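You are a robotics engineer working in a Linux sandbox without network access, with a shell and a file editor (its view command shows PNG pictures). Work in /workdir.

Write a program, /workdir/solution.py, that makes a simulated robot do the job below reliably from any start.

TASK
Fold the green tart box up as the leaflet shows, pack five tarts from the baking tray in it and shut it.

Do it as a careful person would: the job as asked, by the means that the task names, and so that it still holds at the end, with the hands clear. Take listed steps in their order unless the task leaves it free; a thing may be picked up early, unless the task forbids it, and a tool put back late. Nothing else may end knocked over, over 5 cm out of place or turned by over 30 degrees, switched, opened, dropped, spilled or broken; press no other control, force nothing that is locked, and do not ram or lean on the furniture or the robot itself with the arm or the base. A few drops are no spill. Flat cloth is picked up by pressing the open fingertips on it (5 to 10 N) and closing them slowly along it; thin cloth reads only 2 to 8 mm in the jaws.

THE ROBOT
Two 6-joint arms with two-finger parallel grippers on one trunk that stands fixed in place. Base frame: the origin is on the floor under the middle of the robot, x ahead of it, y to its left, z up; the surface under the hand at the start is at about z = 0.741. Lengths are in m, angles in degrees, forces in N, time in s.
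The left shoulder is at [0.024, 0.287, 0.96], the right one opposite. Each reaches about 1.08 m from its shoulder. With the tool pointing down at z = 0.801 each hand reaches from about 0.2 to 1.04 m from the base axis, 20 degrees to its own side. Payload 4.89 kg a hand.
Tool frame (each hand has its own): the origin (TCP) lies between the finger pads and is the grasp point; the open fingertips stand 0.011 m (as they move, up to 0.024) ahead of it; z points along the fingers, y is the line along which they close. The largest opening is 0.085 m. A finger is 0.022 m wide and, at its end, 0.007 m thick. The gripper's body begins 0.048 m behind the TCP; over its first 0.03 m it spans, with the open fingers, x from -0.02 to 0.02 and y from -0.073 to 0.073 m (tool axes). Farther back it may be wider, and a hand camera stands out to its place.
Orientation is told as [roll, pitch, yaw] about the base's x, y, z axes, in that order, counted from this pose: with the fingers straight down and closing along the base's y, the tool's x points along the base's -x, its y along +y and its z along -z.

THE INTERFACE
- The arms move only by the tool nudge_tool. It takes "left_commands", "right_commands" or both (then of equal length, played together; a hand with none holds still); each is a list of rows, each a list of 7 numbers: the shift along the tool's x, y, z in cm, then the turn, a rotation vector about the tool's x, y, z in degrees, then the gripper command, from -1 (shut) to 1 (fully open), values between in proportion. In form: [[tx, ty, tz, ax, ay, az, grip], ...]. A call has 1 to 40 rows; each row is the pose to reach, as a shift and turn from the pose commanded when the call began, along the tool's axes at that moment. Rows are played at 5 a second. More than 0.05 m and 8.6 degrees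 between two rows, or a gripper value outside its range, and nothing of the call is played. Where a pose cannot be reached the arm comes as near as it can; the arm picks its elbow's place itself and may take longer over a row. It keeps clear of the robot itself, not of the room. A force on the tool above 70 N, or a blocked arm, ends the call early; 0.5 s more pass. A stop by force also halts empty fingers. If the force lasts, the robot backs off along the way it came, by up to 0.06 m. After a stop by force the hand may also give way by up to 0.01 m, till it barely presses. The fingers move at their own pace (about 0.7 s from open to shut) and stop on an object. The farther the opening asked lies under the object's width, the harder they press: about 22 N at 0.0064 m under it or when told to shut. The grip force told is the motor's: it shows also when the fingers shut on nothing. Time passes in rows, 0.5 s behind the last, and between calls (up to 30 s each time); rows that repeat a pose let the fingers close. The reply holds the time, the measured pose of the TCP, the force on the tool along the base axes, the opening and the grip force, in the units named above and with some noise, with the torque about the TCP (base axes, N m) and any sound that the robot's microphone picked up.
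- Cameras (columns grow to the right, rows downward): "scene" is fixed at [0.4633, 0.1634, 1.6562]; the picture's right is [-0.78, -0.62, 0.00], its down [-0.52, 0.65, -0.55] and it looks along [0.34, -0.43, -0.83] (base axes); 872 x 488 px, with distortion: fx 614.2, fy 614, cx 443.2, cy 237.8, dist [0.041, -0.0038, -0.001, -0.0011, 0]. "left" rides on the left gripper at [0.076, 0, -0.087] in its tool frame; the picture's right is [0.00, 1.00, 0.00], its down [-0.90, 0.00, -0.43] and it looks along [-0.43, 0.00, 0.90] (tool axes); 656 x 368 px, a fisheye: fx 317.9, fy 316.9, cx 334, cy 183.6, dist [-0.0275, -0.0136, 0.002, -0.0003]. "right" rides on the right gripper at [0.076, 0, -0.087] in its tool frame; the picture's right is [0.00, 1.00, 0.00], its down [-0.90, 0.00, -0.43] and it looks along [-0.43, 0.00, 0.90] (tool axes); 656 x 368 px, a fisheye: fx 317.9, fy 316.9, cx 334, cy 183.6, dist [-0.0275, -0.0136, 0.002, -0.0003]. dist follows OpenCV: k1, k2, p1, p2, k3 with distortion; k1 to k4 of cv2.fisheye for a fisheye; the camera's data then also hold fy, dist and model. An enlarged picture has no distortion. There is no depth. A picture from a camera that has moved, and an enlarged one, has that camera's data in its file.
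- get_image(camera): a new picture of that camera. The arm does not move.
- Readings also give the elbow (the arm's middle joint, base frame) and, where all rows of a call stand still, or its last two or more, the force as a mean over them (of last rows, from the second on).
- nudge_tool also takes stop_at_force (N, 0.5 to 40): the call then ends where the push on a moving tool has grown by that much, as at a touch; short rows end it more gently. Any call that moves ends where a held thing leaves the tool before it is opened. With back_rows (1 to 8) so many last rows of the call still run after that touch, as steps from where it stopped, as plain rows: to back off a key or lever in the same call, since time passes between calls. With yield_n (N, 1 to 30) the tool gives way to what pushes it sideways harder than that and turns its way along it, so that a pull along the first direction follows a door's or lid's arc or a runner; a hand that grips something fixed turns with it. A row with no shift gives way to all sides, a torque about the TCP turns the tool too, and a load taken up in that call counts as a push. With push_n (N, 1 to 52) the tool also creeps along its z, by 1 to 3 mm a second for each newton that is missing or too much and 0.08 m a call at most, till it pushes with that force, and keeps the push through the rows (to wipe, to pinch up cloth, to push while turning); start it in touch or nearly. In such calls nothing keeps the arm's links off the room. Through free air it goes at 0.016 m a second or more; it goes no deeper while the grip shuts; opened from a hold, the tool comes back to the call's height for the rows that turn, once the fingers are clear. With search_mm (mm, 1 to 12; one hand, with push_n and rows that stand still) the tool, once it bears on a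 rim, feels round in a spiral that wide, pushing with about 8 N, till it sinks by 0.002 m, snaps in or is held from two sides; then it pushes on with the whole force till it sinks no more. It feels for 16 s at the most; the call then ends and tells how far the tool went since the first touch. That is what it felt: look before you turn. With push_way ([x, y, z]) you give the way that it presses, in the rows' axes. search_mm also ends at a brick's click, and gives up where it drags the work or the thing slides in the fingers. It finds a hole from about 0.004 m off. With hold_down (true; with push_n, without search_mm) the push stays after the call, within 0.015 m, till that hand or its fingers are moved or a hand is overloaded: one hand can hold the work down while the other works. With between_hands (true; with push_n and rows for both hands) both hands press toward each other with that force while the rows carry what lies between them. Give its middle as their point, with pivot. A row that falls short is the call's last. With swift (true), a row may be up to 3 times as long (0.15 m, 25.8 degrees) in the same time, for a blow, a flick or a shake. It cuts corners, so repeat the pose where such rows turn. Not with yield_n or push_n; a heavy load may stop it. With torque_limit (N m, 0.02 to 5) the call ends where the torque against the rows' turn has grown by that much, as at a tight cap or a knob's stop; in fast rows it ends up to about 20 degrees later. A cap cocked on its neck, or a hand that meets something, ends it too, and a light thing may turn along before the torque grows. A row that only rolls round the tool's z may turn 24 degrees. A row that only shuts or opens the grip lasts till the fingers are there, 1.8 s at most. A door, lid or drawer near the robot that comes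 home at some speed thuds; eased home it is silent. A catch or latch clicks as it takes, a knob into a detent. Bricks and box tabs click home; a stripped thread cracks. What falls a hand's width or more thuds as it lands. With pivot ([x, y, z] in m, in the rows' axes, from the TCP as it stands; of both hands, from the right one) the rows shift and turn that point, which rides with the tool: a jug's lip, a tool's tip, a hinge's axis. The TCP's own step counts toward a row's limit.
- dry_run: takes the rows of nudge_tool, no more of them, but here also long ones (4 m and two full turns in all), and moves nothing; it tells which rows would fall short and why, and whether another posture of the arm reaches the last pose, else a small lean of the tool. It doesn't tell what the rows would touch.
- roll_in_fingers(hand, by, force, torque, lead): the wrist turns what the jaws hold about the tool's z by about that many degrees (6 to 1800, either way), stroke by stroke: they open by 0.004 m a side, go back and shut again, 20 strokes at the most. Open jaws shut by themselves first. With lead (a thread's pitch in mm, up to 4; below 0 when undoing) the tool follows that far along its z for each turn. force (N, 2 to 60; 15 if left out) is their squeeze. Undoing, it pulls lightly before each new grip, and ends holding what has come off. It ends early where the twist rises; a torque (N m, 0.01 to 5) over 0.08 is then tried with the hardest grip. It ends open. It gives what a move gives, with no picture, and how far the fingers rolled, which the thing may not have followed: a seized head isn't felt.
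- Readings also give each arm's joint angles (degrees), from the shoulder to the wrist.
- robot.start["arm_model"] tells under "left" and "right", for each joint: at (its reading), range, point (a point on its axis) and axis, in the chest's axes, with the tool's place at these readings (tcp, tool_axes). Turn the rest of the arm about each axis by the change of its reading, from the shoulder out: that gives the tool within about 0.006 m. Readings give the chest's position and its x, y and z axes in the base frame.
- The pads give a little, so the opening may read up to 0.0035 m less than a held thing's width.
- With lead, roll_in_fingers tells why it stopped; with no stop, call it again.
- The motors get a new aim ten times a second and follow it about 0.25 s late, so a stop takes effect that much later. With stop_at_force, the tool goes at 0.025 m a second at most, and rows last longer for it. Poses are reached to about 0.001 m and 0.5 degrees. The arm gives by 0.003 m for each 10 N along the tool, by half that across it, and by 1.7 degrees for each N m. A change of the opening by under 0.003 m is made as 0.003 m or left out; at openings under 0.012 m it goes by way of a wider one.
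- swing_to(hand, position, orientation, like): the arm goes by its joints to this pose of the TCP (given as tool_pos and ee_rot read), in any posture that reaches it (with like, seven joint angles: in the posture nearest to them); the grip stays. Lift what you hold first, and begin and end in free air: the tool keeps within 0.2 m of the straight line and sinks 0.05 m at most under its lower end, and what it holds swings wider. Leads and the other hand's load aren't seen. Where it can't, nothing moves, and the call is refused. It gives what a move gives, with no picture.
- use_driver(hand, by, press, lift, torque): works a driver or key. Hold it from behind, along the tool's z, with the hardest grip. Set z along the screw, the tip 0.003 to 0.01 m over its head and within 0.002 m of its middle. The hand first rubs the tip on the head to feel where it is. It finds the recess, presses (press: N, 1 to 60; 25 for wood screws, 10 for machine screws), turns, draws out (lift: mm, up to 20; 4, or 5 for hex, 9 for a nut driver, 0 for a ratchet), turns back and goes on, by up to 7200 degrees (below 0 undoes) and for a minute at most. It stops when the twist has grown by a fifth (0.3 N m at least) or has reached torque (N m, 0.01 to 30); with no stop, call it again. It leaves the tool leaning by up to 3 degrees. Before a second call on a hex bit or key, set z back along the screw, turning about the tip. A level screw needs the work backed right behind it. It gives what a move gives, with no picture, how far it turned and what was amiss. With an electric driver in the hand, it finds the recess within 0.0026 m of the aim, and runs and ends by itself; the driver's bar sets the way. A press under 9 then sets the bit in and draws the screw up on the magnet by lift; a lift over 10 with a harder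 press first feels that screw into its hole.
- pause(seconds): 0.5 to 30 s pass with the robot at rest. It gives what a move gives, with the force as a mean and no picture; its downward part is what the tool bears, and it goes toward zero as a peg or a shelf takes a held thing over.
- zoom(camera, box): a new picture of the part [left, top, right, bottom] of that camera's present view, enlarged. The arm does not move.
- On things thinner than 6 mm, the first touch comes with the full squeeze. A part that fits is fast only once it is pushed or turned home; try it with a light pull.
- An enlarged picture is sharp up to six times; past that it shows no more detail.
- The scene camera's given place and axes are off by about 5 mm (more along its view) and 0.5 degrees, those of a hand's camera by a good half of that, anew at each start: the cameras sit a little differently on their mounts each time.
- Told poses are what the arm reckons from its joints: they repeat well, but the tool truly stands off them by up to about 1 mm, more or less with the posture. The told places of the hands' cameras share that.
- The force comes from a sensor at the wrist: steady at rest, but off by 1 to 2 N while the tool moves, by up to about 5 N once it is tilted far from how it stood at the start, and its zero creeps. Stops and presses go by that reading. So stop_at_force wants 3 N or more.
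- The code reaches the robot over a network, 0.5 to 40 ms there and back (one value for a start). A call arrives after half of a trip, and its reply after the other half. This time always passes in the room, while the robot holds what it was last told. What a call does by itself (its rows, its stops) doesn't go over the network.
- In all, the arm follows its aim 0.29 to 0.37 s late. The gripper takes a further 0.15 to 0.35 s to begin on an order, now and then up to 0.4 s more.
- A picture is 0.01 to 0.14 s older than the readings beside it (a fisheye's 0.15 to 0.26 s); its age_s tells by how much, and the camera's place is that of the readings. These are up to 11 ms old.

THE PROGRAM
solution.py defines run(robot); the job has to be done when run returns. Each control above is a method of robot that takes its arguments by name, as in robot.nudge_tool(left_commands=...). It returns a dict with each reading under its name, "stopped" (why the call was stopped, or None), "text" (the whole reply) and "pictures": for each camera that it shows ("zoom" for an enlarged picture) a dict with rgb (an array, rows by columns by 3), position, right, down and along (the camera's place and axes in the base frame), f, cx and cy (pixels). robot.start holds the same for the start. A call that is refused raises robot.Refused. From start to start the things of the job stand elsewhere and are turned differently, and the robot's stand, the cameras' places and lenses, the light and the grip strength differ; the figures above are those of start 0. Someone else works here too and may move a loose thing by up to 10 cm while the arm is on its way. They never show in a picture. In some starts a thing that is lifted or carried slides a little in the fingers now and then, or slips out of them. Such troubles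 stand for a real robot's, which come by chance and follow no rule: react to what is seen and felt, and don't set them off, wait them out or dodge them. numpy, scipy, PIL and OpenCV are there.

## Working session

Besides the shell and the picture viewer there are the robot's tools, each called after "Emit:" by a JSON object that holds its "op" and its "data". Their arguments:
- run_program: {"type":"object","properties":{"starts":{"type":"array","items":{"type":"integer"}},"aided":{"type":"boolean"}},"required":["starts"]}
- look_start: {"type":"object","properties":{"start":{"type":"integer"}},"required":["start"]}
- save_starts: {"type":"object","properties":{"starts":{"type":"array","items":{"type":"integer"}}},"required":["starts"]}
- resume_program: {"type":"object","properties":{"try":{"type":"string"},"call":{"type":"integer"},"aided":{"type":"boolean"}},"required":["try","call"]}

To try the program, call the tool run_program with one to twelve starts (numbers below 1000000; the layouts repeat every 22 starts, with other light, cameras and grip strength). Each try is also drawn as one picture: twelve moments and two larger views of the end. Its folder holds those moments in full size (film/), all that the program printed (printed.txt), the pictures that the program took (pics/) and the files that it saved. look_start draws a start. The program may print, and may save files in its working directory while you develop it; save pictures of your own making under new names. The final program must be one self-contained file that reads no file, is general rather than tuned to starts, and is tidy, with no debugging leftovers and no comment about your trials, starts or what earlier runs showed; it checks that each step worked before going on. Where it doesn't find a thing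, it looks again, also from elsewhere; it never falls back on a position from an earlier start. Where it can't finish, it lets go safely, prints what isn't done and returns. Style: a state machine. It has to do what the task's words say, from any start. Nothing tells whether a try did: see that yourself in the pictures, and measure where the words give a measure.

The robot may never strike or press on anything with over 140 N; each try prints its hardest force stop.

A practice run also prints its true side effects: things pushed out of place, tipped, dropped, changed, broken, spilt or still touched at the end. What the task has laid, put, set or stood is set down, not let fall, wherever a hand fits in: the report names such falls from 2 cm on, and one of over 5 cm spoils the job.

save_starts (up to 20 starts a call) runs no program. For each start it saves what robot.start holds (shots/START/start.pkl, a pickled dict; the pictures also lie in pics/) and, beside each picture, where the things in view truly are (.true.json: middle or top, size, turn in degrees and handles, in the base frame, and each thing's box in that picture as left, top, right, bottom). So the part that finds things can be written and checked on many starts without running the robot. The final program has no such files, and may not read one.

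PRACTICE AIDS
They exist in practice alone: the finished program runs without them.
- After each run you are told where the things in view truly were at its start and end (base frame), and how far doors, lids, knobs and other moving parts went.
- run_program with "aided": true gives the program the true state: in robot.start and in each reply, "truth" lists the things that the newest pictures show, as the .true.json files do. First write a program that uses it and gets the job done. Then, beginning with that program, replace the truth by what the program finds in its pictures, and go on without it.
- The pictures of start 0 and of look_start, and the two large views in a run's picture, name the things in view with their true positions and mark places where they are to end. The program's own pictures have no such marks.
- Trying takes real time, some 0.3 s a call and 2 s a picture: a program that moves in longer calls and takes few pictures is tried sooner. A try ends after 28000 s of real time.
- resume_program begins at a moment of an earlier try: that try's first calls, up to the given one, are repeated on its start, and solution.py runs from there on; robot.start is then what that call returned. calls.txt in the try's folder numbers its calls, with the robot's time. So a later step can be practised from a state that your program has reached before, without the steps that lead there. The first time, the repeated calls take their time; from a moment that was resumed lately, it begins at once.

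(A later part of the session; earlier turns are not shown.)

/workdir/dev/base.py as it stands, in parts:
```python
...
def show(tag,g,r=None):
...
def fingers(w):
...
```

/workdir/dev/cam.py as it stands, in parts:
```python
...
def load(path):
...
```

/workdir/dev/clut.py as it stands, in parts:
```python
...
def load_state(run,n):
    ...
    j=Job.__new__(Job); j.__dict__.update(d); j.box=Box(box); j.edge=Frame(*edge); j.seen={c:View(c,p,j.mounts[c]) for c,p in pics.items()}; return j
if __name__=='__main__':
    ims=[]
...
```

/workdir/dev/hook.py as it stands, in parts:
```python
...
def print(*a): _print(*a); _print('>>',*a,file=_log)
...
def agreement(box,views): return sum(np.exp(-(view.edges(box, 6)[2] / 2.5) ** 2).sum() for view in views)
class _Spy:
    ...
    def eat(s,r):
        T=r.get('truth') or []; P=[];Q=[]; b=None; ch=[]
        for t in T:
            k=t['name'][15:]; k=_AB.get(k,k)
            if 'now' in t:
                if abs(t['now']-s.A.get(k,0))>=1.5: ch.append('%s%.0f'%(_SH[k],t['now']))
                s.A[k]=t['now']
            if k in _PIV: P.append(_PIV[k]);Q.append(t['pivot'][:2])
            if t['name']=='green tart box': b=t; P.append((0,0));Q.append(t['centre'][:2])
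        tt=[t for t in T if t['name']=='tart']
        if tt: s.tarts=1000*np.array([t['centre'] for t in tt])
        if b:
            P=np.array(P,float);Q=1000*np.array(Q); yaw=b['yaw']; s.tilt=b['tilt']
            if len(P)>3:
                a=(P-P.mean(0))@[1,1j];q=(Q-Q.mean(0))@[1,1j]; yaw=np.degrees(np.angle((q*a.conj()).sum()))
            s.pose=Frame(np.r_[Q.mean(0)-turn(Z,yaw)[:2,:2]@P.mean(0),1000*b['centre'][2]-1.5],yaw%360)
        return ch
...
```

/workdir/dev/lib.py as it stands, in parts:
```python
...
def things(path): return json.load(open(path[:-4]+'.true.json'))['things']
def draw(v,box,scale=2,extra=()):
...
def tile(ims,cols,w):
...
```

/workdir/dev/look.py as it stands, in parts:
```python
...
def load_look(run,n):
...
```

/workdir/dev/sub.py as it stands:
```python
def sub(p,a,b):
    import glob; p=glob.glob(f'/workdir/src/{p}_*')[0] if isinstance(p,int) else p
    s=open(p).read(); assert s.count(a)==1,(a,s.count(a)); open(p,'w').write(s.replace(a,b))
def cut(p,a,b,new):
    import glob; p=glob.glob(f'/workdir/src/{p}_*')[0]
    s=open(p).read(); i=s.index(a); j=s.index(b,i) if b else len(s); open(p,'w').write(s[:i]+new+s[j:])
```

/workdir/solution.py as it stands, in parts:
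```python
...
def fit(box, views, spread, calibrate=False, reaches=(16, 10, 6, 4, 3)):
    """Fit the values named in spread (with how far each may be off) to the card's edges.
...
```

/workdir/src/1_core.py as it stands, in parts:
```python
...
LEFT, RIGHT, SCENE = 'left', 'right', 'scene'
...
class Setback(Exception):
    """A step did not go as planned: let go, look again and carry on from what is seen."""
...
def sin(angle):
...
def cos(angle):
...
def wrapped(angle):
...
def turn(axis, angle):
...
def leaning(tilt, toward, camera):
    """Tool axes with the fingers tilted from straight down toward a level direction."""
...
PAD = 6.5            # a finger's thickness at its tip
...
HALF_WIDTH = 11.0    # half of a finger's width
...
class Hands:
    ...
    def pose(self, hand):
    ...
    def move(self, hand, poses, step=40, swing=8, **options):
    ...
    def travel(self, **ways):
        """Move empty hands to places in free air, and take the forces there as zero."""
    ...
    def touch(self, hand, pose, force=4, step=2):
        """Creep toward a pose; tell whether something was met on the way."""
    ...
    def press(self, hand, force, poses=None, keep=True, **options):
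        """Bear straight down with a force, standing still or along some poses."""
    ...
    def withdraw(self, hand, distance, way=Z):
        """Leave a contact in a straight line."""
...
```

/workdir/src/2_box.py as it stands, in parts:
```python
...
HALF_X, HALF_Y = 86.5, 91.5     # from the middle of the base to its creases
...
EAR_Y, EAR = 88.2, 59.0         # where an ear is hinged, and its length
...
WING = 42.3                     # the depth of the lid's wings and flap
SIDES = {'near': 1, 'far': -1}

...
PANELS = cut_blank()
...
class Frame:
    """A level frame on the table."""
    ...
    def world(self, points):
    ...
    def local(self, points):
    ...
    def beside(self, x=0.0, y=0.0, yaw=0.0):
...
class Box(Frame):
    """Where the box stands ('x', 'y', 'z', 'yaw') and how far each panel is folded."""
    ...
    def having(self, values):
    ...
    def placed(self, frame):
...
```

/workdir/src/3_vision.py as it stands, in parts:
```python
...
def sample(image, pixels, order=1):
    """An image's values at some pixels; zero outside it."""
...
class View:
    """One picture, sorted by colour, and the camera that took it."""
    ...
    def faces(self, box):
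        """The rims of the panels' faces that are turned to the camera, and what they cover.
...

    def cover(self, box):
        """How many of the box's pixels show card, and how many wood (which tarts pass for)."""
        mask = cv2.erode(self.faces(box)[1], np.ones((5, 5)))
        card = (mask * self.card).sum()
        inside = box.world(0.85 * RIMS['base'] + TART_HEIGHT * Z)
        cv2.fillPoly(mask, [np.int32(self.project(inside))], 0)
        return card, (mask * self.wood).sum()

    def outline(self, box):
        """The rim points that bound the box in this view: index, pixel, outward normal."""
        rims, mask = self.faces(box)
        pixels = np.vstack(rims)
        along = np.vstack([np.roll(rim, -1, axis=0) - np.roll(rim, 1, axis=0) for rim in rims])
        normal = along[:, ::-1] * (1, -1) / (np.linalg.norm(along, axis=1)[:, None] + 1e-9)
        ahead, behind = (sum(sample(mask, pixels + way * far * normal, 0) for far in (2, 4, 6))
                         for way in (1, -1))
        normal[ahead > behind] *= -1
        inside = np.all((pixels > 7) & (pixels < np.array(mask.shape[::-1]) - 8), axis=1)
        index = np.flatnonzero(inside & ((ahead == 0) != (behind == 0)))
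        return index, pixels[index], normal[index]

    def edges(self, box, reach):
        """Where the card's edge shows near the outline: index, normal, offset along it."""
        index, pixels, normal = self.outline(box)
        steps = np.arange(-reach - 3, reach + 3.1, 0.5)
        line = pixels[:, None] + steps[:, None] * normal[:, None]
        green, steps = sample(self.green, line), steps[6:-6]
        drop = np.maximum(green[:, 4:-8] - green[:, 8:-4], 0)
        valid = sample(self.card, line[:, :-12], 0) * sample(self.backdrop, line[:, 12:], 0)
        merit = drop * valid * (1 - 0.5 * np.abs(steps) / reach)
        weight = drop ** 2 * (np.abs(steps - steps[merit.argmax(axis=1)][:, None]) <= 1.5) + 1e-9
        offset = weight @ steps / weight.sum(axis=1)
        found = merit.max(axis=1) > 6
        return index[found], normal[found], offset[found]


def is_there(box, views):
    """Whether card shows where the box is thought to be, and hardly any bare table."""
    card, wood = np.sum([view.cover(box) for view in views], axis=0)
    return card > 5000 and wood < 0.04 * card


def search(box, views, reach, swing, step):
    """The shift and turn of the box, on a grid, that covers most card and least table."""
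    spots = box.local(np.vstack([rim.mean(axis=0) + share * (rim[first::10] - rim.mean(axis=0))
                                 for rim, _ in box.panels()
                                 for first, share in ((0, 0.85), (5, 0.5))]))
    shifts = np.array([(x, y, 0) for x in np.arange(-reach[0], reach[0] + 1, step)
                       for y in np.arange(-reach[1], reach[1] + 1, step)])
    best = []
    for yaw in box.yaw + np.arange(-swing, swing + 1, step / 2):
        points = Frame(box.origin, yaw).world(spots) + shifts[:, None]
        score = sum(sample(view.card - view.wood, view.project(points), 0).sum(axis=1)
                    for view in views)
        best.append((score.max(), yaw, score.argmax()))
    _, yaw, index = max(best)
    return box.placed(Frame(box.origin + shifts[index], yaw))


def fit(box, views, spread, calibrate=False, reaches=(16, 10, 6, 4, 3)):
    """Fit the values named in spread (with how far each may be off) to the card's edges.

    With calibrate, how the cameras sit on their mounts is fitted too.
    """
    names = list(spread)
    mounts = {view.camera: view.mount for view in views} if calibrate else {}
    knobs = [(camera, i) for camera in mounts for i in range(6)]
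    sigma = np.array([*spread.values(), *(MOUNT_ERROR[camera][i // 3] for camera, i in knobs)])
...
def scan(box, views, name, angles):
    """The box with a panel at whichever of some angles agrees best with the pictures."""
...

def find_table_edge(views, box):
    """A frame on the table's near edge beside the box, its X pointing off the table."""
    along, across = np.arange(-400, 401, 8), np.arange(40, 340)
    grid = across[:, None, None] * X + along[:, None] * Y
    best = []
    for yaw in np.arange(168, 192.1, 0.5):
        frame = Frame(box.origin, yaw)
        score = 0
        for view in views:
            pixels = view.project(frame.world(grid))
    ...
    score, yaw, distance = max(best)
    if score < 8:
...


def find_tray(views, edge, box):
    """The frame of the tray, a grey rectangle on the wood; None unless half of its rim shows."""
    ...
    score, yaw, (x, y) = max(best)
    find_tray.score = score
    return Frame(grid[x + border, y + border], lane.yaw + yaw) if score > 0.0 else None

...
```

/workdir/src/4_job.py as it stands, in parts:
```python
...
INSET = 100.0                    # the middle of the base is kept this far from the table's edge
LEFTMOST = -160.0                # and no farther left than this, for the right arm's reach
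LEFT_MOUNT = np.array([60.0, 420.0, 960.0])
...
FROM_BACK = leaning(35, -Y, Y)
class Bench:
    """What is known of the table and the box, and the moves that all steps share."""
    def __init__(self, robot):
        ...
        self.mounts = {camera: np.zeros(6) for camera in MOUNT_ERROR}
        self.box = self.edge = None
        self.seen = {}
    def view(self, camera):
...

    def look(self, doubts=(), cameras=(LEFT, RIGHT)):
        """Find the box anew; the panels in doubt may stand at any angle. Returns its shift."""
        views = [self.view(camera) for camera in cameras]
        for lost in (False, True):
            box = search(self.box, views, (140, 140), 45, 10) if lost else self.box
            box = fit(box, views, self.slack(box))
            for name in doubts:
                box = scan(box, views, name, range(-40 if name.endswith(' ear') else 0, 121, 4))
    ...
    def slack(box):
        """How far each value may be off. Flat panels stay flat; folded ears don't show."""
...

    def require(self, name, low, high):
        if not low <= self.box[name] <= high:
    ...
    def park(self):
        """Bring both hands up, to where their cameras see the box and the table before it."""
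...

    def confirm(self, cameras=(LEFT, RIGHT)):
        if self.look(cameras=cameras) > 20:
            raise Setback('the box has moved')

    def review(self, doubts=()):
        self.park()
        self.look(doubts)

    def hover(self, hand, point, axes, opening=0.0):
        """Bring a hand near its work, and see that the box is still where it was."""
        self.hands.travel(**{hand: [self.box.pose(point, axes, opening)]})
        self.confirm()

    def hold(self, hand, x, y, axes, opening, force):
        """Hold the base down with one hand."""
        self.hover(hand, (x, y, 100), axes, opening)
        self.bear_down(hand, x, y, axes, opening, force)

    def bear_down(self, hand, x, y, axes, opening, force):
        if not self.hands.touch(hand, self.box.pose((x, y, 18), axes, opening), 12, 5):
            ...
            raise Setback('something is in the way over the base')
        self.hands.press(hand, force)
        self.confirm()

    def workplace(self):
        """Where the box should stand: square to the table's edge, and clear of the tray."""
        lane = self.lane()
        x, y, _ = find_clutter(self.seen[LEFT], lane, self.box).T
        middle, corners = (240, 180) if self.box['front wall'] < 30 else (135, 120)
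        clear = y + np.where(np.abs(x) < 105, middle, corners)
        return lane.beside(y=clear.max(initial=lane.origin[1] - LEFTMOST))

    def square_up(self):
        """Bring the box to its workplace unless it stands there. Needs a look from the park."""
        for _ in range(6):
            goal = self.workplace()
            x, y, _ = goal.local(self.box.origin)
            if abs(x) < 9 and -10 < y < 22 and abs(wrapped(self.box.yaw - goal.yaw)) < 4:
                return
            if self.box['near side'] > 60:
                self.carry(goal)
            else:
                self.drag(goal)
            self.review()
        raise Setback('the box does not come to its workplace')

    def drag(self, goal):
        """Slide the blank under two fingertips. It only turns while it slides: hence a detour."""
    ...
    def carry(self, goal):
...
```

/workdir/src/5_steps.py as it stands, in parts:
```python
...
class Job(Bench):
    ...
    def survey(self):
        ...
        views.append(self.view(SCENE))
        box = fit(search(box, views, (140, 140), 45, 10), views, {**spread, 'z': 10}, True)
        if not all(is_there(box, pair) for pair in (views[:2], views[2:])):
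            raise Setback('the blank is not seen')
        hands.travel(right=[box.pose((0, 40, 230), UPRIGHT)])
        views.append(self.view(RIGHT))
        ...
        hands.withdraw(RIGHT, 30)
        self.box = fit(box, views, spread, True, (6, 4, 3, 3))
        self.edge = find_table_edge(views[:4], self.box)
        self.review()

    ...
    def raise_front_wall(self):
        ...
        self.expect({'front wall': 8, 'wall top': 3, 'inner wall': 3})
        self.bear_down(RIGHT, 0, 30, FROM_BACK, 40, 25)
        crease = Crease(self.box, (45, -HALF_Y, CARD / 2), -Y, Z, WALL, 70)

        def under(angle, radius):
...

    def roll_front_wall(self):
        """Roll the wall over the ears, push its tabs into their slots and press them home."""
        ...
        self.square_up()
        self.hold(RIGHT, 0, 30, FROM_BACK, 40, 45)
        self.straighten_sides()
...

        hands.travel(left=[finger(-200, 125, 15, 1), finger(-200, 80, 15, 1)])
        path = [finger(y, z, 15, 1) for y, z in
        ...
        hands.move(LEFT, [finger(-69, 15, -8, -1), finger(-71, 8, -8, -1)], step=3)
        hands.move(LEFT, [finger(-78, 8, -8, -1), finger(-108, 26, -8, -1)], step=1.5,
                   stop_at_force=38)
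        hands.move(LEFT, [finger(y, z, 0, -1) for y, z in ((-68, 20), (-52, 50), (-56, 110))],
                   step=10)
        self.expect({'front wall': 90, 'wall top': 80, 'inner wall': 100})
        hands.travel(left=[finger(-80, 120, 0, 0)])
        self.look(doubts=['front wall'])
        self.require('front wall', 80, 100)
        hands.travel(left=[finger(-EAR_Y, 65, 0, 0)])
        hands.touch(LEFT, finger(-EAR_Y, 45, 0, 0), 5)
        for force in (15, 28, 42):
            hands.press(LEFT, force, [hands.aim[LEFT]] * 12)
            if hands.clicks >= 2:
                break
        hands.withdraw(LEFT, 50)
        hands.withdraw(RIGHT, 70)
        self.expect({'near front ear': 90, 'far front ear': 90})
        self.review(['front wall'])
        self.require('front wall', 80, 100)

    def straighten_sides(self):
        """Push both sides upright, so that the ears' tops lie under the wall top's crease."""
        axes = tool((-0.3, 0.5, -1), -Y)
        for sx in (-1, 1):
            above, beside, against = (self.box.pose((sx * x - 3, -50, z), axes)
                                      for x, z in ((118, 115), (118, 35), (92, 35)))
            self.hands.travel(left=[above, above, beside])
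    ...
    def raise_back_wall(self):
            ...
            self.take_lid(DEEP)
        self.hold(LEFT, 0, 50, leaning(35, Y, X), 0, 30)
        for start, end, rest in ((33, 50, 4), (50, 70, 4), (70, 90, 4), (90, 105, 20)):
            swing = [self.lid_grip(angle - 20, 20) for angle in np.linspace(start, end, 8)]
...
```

```bash
cd /workdir && python3 - <<'E'
import json
for t in json.load(open('shots/0/pics/000_left.true.json'))['things']:
    if 'box' not in t['name']: print(t)
E
```

```text
{'name': 'tart', 'centre': [0.866, 0.014, 0.756], 'size': [0.05, 0.05, 0.022], 'yaw': -3.0, 'tilt': 0, 'foot_top_z': [0.745, 0.767], 'box': [232, 280, 266, 309]}
{'name': 'tart', 'centre': [0.939, -0.002, 0.756], 'size': [0.05, 0.05, 0.022], 'yaw': 97.0, 'tilt': 0, 'foot_top_z': [0.745, 0.767], 'box': [231, 309, 262, 336]}
{'name': 'tart', 'centre': [0.85, -0.056, 0.756], 'size': [0.05, 0.05, 0.022], 'yaw': 47.0, 'tilt': 0, 'foot_top_z': [0.745, 0.767], 'box': [201, 272, 222, 299]}
{'name': 'tart', 'centre': [0.793, 0.031, 0.756], 'size': [0.05, 0.05, 0.022], 'yaw': -103.0, 'tilt': 0, 'foot_top_z': [0.745, 0.767], 'box': [234, 243, 270, 277]}
{'name': 'tart', 'centre': [0.777, -0.04, 0.756], 'size': [0.05, 0.05, 0.022], 'yaw': -53.0, 'tilt': 0, 'foot_top_z': [0.745, 0.767], 'box': [208, 234, 222, 264]}
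```

```bash
cd /workdir && cat > dev/t_tray.py <<'E'
exec(open('/workdir/dev/clut.py').read().split("if __name__")[0])
ims=[]
for s in range(20):
    f=f'/workdir/shots/{s}/pics/000_left.png'; T=things(f)+things(f.replace('left','scene'))
    if s==0: print({t['name'] for t in T if 'box' not in t['name']})
    b=[t for t in T if t['name']=='green tart box'][0]
    c=1000*np.array(b['centre']); box=Box(dict(x=c[0],y=c[1],z=c[2]-1.5,yaw=b['yaw'])); edge=Frame((595,c[1],c[2]-1.5),180)
    t0=time.time(); v=View(LEFT,load(f),np.zeros(6)); F=find_tray([v],edge,box)
    print(s,'%.2f'%find_tray.score,edge.local(F.origin)[:2].round(),'%.1fs'%(time.time()-t0),end=' | ' if s%4!=3 else '\n')
    ims.append(draw(v,None,1,[F.world(TRAY_RIM+5*Z)]))
tile(ims,4,420)
for r in ('064_start0','064_start2','064_start14','064_start16','063_start8','063_start11'):
    print(r,end=' ')
    for f in sorted(glob.glob(f'/workdir/runs/{r}/state_*.pkl'))[1:]:
        j=load_state(r,f[-7:-4]); F=find_tray([j.seen[LEFT]],j.edge,j.box)
        print('%.2f(%.0f %.0f %.0f)'%(find_tray.score,*F.origin[:2],F.yaw%180),end=' ')
    print()
E
python3 dev/t_tray.py
```

```text
{'tart'}
0 0.68 [-264. -296.] 0.2s | 1 0.80 [-244. -320.] 0.2s | 2 0.86 [-172. -372.] 0.2s | 3 0.59 [-292. -380.] 0.2s
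4 0.71 [-176. -340.] 0.2s | 5 0.84 [-204. -380.] 0.2s | 6 0.89 [-176. -420.] 0.2s | 7 0.78 [-128. -284.] 0.2s
8 0.76 [-192. -356.] 0.2s | 9 0.82 [-188. -424.] 0.2s | 10 0.71 [-176. -312.] 0.2s | 11 0.80 [-168. -336.] 0.2s
12 0.62 [-208. -304.] 0.2s | 13 0.72 [-252. -360.] 0.2s | 14 0.94 [-204. -320.] 0.2s | 15 0.81 [-264. -312.] 0.2s
16 0.76 [-236. -300.] 0.2s | 17 0.72 [-204. -356.] 0.2s | 18 0.88 [-204. -424.] 0.2s | 19 0.77 [-324. -384.] 0.2s
064_start0 0.94(865 -19 77) 0.91(861 -17 77) 0.95(865 -17 77) 0.93(865 -18 77) 0.91(865 -19 77) 1.00(866 -21 77) 0.99(866 -23 77) 0.99(866 -23 77) 0.99(866 -23 77) 0.99(866 -21 77) 1.00(862 -21 77) 1.00(862 -21 77) 0.38(878 -32 77) 
064_start2 0.92(768 18 114) 0.91(771 15 114) 0.91(772 19 114) 0.94(772 18 114) 0.93(768 18 114) 0.81(772 21 114) 0.80(772 22 114) 
064_start14 0.91(799 145 91) 0.86(804 151 91) 0.85(804 151 91) 
064_start16 0.90(831 134 77) 0.86(832 140 77) 
063_start8 0.94(784 212 40) 0.95(784 211 40) 
063_start11 0.96(766 308 122) 0.87(765 315 122) 
```

View /tmp/m.png

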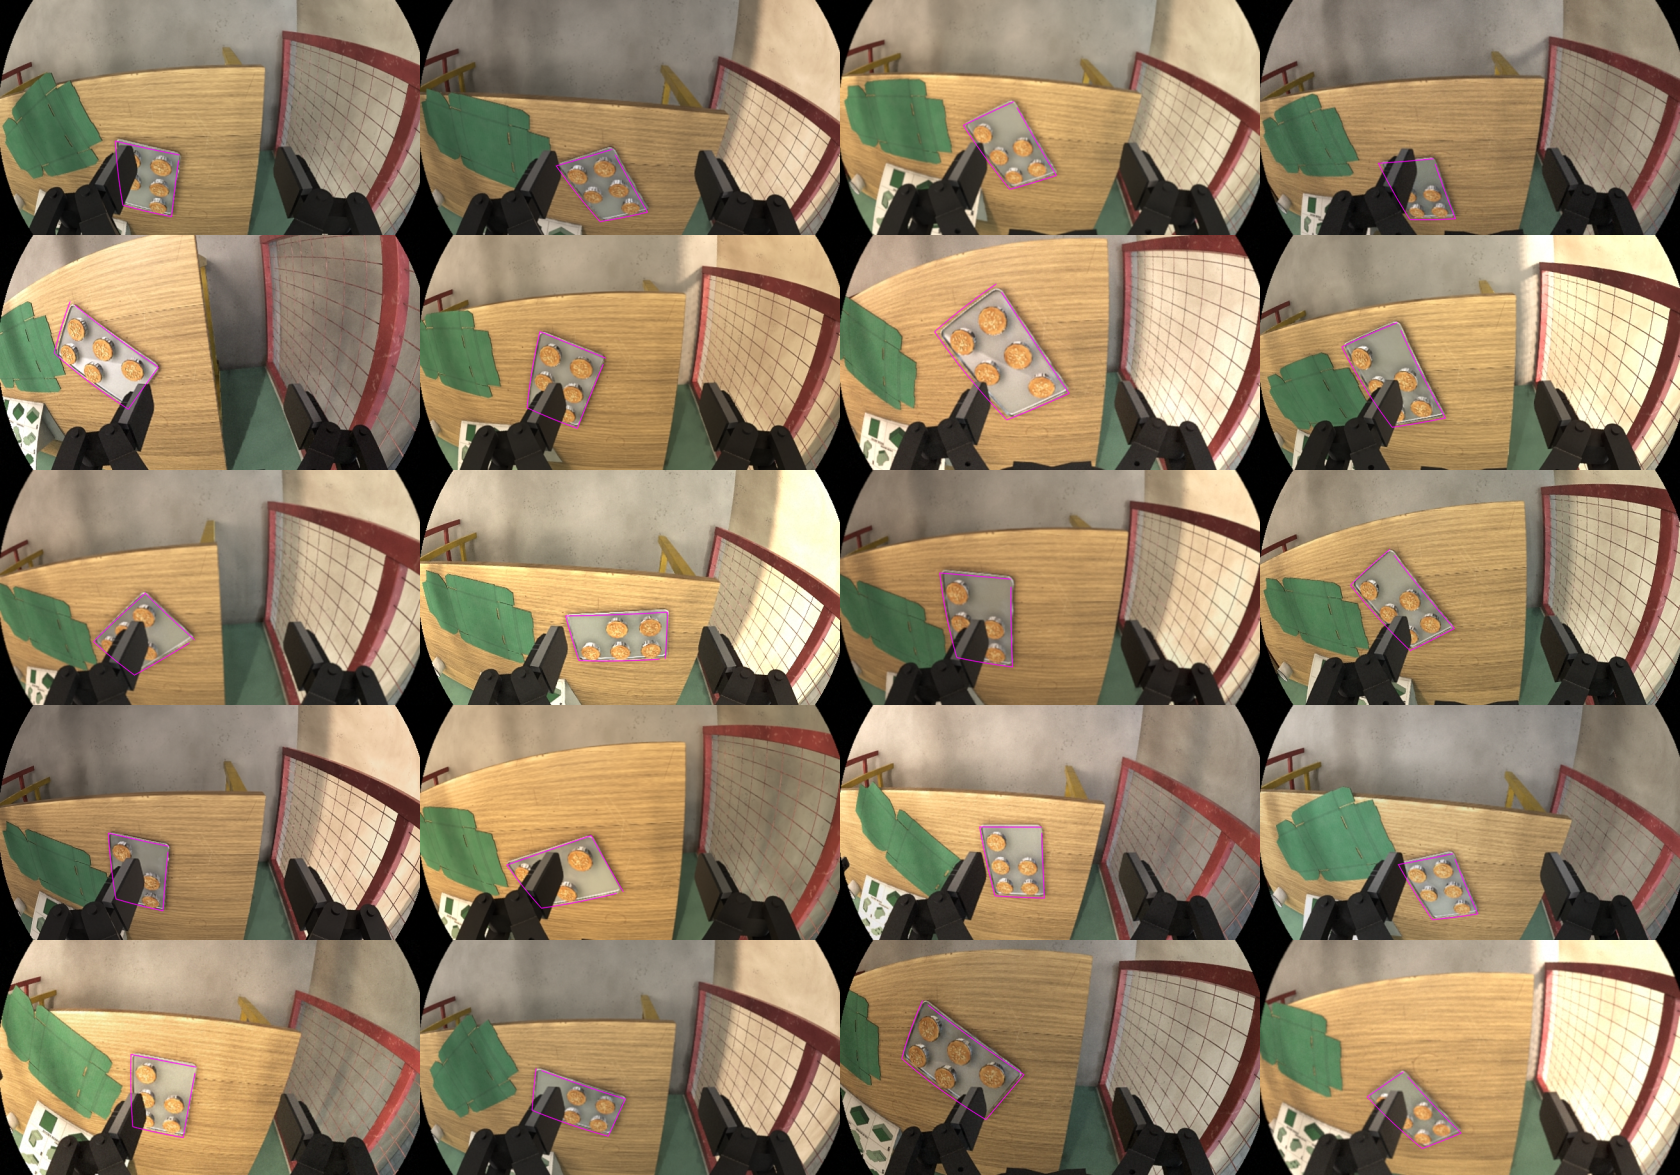

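```bash
cd /workdir && cat > /tmp/e.py <<'E'
exec(open('/workdir/dev/sub.py').read())
sub(3,"    find_tray.score = score\n","")
sub(3,"if score > 0.0 else None","if score > 0.5 else None")
cut(3,'    def cover(self, box):','    def outline(','')
sub(3,'''    def edges(self, box, reach):''','''    def votes(self, box):
        """How many points of the outline meet the card's edge, and how many plainly do not."""
        _, pixels, normal = self.outline(box)
        inner, outer = pixels - 4 * normal, pixels + 4 * normal
        return [np.sum(sample(inside, inner, 0) * sample(outside, outer, 0)) for inside, outside in
                ((self.card, self.backdrop), (self.card, self.card), (self.wood, self.wood))]

    def edges(self, box, reach):''')
cut(3,'def is_there(','def search(','''def agreement(box, views):
    """The share of the box's outline, as far as it shows, that lies on the card's edge."""
    votes = np.sum([view.votes(box) for view in views], axis=0)
    return votes[0] / (votes.sum() + 5)


''')
E
python3 /tmp/e.py; cat > dev/t_look.py <<'E'
exec(open('/workdir/dev/look.py').read().split("if __name__")[0])
rng=np.random.default_rng(0); G=[];B=[]
for r in sys.argv[1:]:
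    for f in sorted(glob.glob(f'/workdir/runs/{r}/look_*.pkl')):
        n=int(f[-7:-4]); before,after,views,A,pose,k=load_look(r,n)
        if 'cameras' in k: views=[v for v in views if v.camera in k['cameras']]
        true=after.having(A).placed(Frame(pose[:3],pose[3]))
        if A['front wall']>85: true=true.having({m:90 for m in PANELS if 'side' in m or m in('front wall','wall top','inner wall')})
        sl={m:s for m,s in Bench.slack(true).items() if m in('x','y','yaw') or (abs(true[m])>2 and true[m]!=90)}
        def err(b): c=[(0,-HALF_Y,0),(0,HALF_Y,0)]; return np.linalg.norm(b.world(c)-true.world(c),axis=1).max()
        g=fit(true,views,sl); G.append((round(agreement(g,views),2),r,n,round(err(g),1),np.sum([v.votes(g) for v in views],0)))
        for _ in range(3):
            a=rng.uniform(0,360); d=rng.uniform(10,70)
            b=fit(true.placed(true.beside(d*cos(a),d*sin(a),rng.uniform(-10,10))),views,sl)
            if err(b)>4: B.append((round(agreement(b,views),2),r,n,round(err(b),1),G[-1][0]))
G.sort(key=lambda x:x[0]);B.sort(reverse=True)
print(len(G),len(B),np.percentile([g[0] for g in G],[10,25,50,90]))
for g in G[:12]: print('good',*g)
for b in B[:14]: print('bad',*b)
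E
time python3 dev/t_look.py 064_start0 064_start2 064_start14 064_start16 063_start8 063_start11
```

```text
Traceback (most recent call last):
  File "/workdir/dev/t_look.py", line 5, in <module>
    n=int(f[-7:-4]); before,after,views,A,pose,k=load_look(r,n)
                                                 ~~~~~~~~~^^^^^
  File "<string>", line 6, in load_look
EOFError: Ran out of input

real	0m23.004s
user	0m22.875s
sys	0m0.143s
```

```bash
cd /workdir && find runs/06[34]* -name '*.pkl' -size 0 | head; du -sh runs/064_start0; ls runs/064_start0 | wc -l; df -h /workdir | tail -1; sed -i 's/        n=int(f\[-7:-4\]); before/        if not os.path.getsize(f): continue\n        n=int(f[-7:-4]); before/' dev/t_look.py; time python3 dev/t_look.py 064_start0 064_start2 064_start14 064_start16 063_start8 063_start11
```

```text
runs/063_start0/look_098.pkl
runs/063_start11/look_096.pkl
runs/063_start8/look_098.pkl
85M	runs/064_start0
71
/dev/vda        252G  2.3G   79G   3% /
119 195 [0.88 0.94 0.97 0.99]
good 0.62 064_start0 191 1.0 [160.  31.  60.]
good 0.75 064_start0 206 2.0 [295.   2.  91.]
good 0.76 064_start2 133 0.6 [72.  8. 10.]
good 0.79 064_start0 186 2.5 [227.   0.  56.]
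good 0.8 064_start2 167 2.3 [214.   0.  47.]
good 0.82 064_start0 122 1.3 [85.  3. 11.]
good 0.83 064_start0 162 1.8 [98. 10.  5.]
good 0.84 064_start0 379 0.9 [230.   3.  37.]
good 0.84 064_start0 388 1.2 [229.   3.  36.]
good 0.85 064_start0 252 2.0 [383.   1.  63.]
good 0.86 064_start2 47 1.1 [252.  37.   0.]
good 0.87 064_start0 36 0.3 [259.  33.   0.]
bad 0.92 064_start0 240 6.9 0.94
bad 0.85 064_start2 118 5.9 0.94
bad 0.83 064_start0 107 6.3 0.97
bad 0.83 063_start11 58 5.5 0.98
bad 0.77 064_start2 32 7.3 0.97
bad 0.77 064_start0 141 6.9 0.98
bad 0.75 063_start8 48 7.0 0.94
bad 0.69 064_start2 192 5.4 0.98
bad 0.69 064_start2 115 10.2 0.97
bad 0.68 064_start0 191 4.6 0.62
bad 0.66 064_start2 59 23.3 0.98
bad 0.63 064_start0 273 19.4 0.97
bad 0.63 064_start0 94 10.3 0.95
bad 0.62 064_start2 78 12.8 0.94
real	0m26.204s
user	0m26.172s
sys	0m0.135s
```

```bash
cd /workdir && python3 dev/look.py 064_start0 186 191 206; grep -E 'LOOK (186|191|206)' runs/064_start0/log.txt
```

```text
  LOOK 186 (695 -220 183.7) err(1.7 -0.4 -0.6|0.3) w1.6% ag230/418 NS94/90 FB84/80 WT68/85 IW100/94 BW8/11 LID26/20
  LOOK 191 (696 -220 183.7) err(0.8 -0.3 0.4|0.3) w0.8% ag178/322 NS95/90 FB84/80 FW86/90 WT70/85 IW100/94 LID23/20
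  LOOK 206 (695 -220 183.5) err(0.9 -1.3 0.4|-0.5) w1.4% ag337/435 NB80/85 WT68/84 IW100/95
```

View /tmp/m.png

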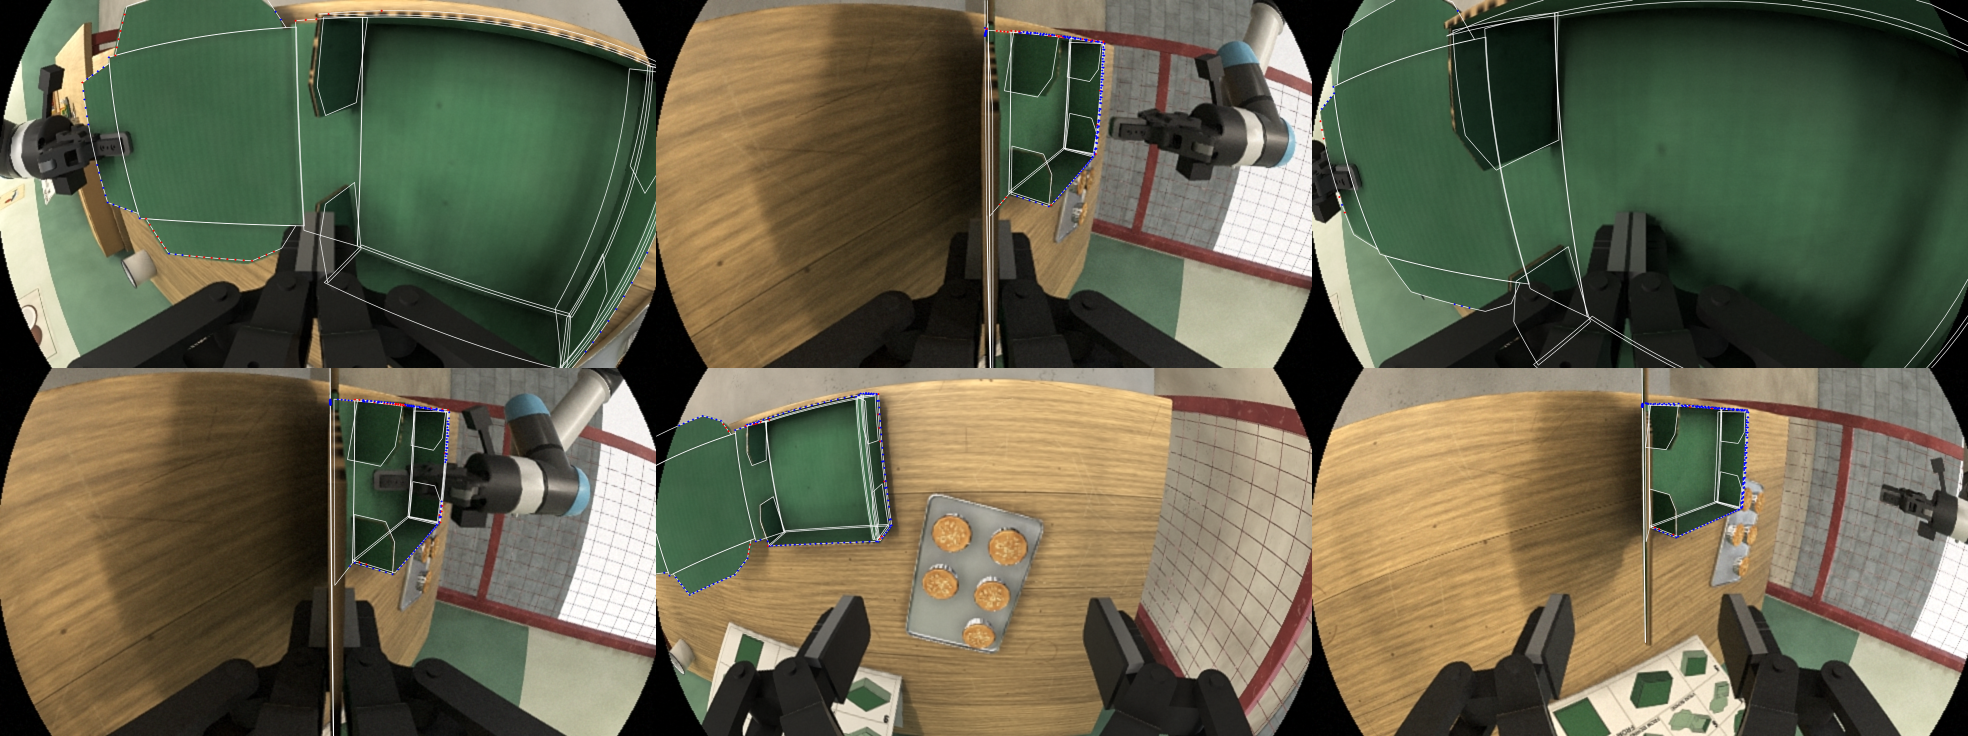

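```bash
cd /workdir && cat > /tmp/e.py <<'E'
exec(open('/workdir/dev/sub.py').read())
sub(3,"inside & ((ahead == 0) != (behind == 0))","inside & (np.abs(ahead - behind) == 3)")
sub(3,"        rims, mask = self.faces(box)\n        pixels = np.vstack(rims)\n","        rims, mask = self.faces(box)\n        pixels, mask = np.vstack(rims), np.int8(mask)\n")
sub(3,'''def find_table_edge(''','''def locate(box, views, doubts):
    """The box where the views show it, or None. The panels in doubt may stand at any angle."""
    def settle(box, reaches):
        # Flat panels stay flat and locked ones square; folded ears do not show.
        loose = [name for name in PANELS if box[name] not in (0, SQUARE)
                 and not (name.endswith(' ear') and box[name] > 45)]
        return fit(box, views, {'x': 10, 'y': 10, 'yaw': 4, **dict.fromkeys(loose, 4)}, reaches)

    trials = []
    for lost in (False, True):
        trial = settle(search(box, views, (140, 140), 45, 10) if lost else box, (16, 10, 6, 4))
        for name in doubts:
            trial = scan(trial, views, name, range(-40 if name.endswith(' ear') else 0, 121, 4))
        trials.append(settle(trial, (8, 5, 4, 3)))
        if agreement(trials[-1], views) > 0.9:
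            break
    best = max(trials, key=lambda trial: agreement(trial, views))
    return best if agreement(best, views) > 0.6 else None


def find_table_edge(''')
sub(3,"def fit(box, views, spread, calibrate=False, reaches=(16, 10, 6, 4, 3)):","def fit(box, views, spread, reaches, calibrate=False):")
sub(2,"SIDES = {","SQUARE = 90.0                   # the angle of a panel that the others hold in place\nSIDES = {")
cut(4,'    def look(self','    def require(','''    def look(self, doubts=(), cameras=(LEFT, RIGHT)):
        box = locate(self.box, [self.view(camera) for camera in cameras], doubts)
        if not box:
            raise Setback('the box is not seen')
        return box

''')
cut(4,'    def confirm(','    def hover(','''    def confirm(self, cameras=(LEFT, RIGHT)):
        """Follow a small shift of the box; after a large one the step has to begin anew."""
        box, ends = self.look(cameras=cameras), [(0, -HALF_Y, 0), (0, HALF_Y, 0)]
        shift = np.linalg.norm(box.world(ends) - self.box.world(ends), axis=1).max()
        self.box = self.box.placed(box)
        if shift > 20:
            raise Setback('the box has moved')

    def review(self, doubts=()):
        self.park()
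        self.box = self.look(doubts)
        self.tray = find_tray([self.seen[LEFT]], self.edge, self.box) or self.tray

''')
sub(4,"        self.bear_down(hand, x, y, axes, opening, force)\n","        self.bear_down(hand, x, y, axes, opening, force)\n        self.confirm()\n")
sub(4,"        self.hands.press(hand, force)\n        self.confirm()\n","        self.hands.press(hand, force)\n")
sub(4,"self.box = self.edge = None","self.box = self.edge = self.tray = None")
cut(4,'    def workplace(','    def drag(','''    def workplace(self):
        """Where the box should stand: square to the table's edge, and clear of the tray."""
        lane = self.lane()
        x, y, _ = lane.local(self.tray.world(TRAY_RIM)).T
        middle, corners = (240, 180) if self.box['front wall'] < 30 else (135, 120)
        clear = y + np.interp(np.abs(x), (100, 130, 190, 260), (middle, corners, corners, 0))
        return lane.beside(y=np.clip(clear.max(), *(lane.origin[1] - REACH)))

    def square_up(self):
        """Bring the box to its workplace unless it stands there."""
        goal = self.workplace()
        for _ in range(6):
            x, y, _ = goal.local(self.box.origin)
            if abs(x) < 9 and -12 < y < 22 and abs(wrapped(self.box.yaw - goal.yaw)) < 4:
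                return
            if self.box['near side'] > 60:
                self.carry(goal)
            else:
                self.drag(goal)
            self.review()
        raise Setback('the box does not come to its workplace')

''')
sub(4,"LEFTMOST = -160.0                # and no farther left than this, for the right arm's reach","REACH = np.array([-160, -365])   # and between these y, where both arms reach all round it")
cut(5,"        box = fit(search(box, views, (140","        hands.travel(right=[box.pose((0, 40, 230)",'''        box = search(box, views, (140, 140), 45, 10)
        box = fit(box, views, {**spread, 'z': 10}, (16, 10, 6, 4, 3), calibrate=True)
        if min(agreement(box, views[:2]), agreement(box, views[2:])) < 0.7:
            raise Setback('the blank is not seen')
''')
sub(5,'''        self.box = fit(box, views, spread, True, (6, 4, 3, 3))
        self.edge = find_table_edge(views[:4], self.box)
''','''        box = fit(box, views, spread, (6, 4, 3, 3), calibrate=True)
        edge = find_table_edge(views[:4], box)
        self.tray = find_tray(views[:4], edge, box)
        if not self.tray:
            raise Setback('the tray is not seen')
        self.box, self.edge = box, edge
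''')
sub(5,"self.hold(RIGHT, 0, 30, FROM_BACK, 40, 45)","self.hold(RIGHT, 0, 30, FROM_BACK, 40, 36)")
sub(5,'''        self.bear_down(RIGHT, 0, 30, FROM_BACK, 40, 25)
''','''        self.bear_down(RIGHT, 0, 30, FROM_BACK, 40, 25)
        self.confirm()
''')
sub(5,'''        self.hold(LEFT, 0, 50, leaning(35, Y, X), 0, 30)
''','''        hands.travel(left=[self.box.pose((0, 50, 100), leaning(35, Y, X))])
        self.bear_down(LEFT, 0, 50, leaning(35, Y, X), 0, 30)
''')
cut(5,'''    def roll_front_wall(''','''        hands.travel(left=[finger(-200, 125''','''    def finger_at_front(self, y, z, tilt=0.0, face=0):
        """The left hand's pose for pushing on the front wall with one side of the fingers."""
        axes = turn(Y, 20) @ leaning(tilt, Y, -Y)
        return self.box.pose((0, y, z), axes, contact=(-face * HALF_WIDTH, -PAD, 0))

    def roll_front_wall(self):
        """Roll the wall over the ears and push its tabs into their slots."""
        hands, finger = self.hands, self.finger_at_front
        if self.box['front wall'] > 80:
            return
        self.square_up()
        self.hold(RIGHT, 0, 30, FROM_BACK, 40, 36)
        self.straighten_sides()
''')
cut(5,'''        hands.move(LEFT, [finger(-78, 8, -8, -1), finger(-108''','''    def straighten_sides''','''        hands.move(LEFT, [finger(-78, 8, -8, -1), finger(-108, 26, -8, -1)], step=1.5,
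                   stop_at_force=34)
        hands.move(LEFT, [finger(y, z, 0, -1) for y, z in ((-68, 20), (-52, 50), (-56, 110))],
                   step=10)
        hands.withdraw(RIGHT, 70)
        self.review(self.STATES['roll_front_wall'])
        self.require('front wall', 80, 100)

    def lock_front_wall(self):
        """Press on the wall's top till both tabs have clicked home."""
        hands, finger = self.hands, self.finger_at_front
        for _ in range(2):
            self.square_up()
            hands.travel(left=[finger(-EAR_Y, 120)])
            self.confirm()
            hands.travel(left=[finger(-EAR_Y, 68)])
            if not hands.touch(LEFT, finger(-EAR_Y, 45), 5):
                raise Setback("the front wall's top is not felt")
            hands.press(LEFT, 30, [hands.aim[LEFT]] * 12)
            hands.withdraw(LEFT, 50)
            self.review()
            if hands.clicks >= 2:
                return
        raise Setback('the tabs do not click')

''')
E
python3 /tmp/e.py; grep -n "click" runs/0[3-6]*/log.txt runs/0[3-6]*/printed.txt 2>/dev/null | cut -c1-200 | head -20; grep -h -i -E "tab|click|lock" runs/062_start17/*.txt | grep -v -E '^[0-9]' | head
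```

```text
runs/059_start17/log.txt:45:190 roll_front_wall:968 L(-6.0 -88.1 55.7)w0.0/31.8 F(0 -1 2) d(-0 0 0 t0) WT80 IW99 TOUCH click, click
runs/064_start0/log.txt:138:164 roll_front_wall:1012 L(-5.8 -89.3 57.0)w0.0/18.0 F(1 0 2) d(-1 1 0 t0) WT80 IW99 TOUCH click, click
runs/034_start8/printed.txt:2:press #113 F [ 3.5 -1.1 14.1] at [  0.1 -87.3  53.1] w0.0 FW90 IW98 LS90 RS90 WT81 box[0 1 0] 0 t0 click, click
runs/034_start8/printed.txt:3:['heard: click, click']
```

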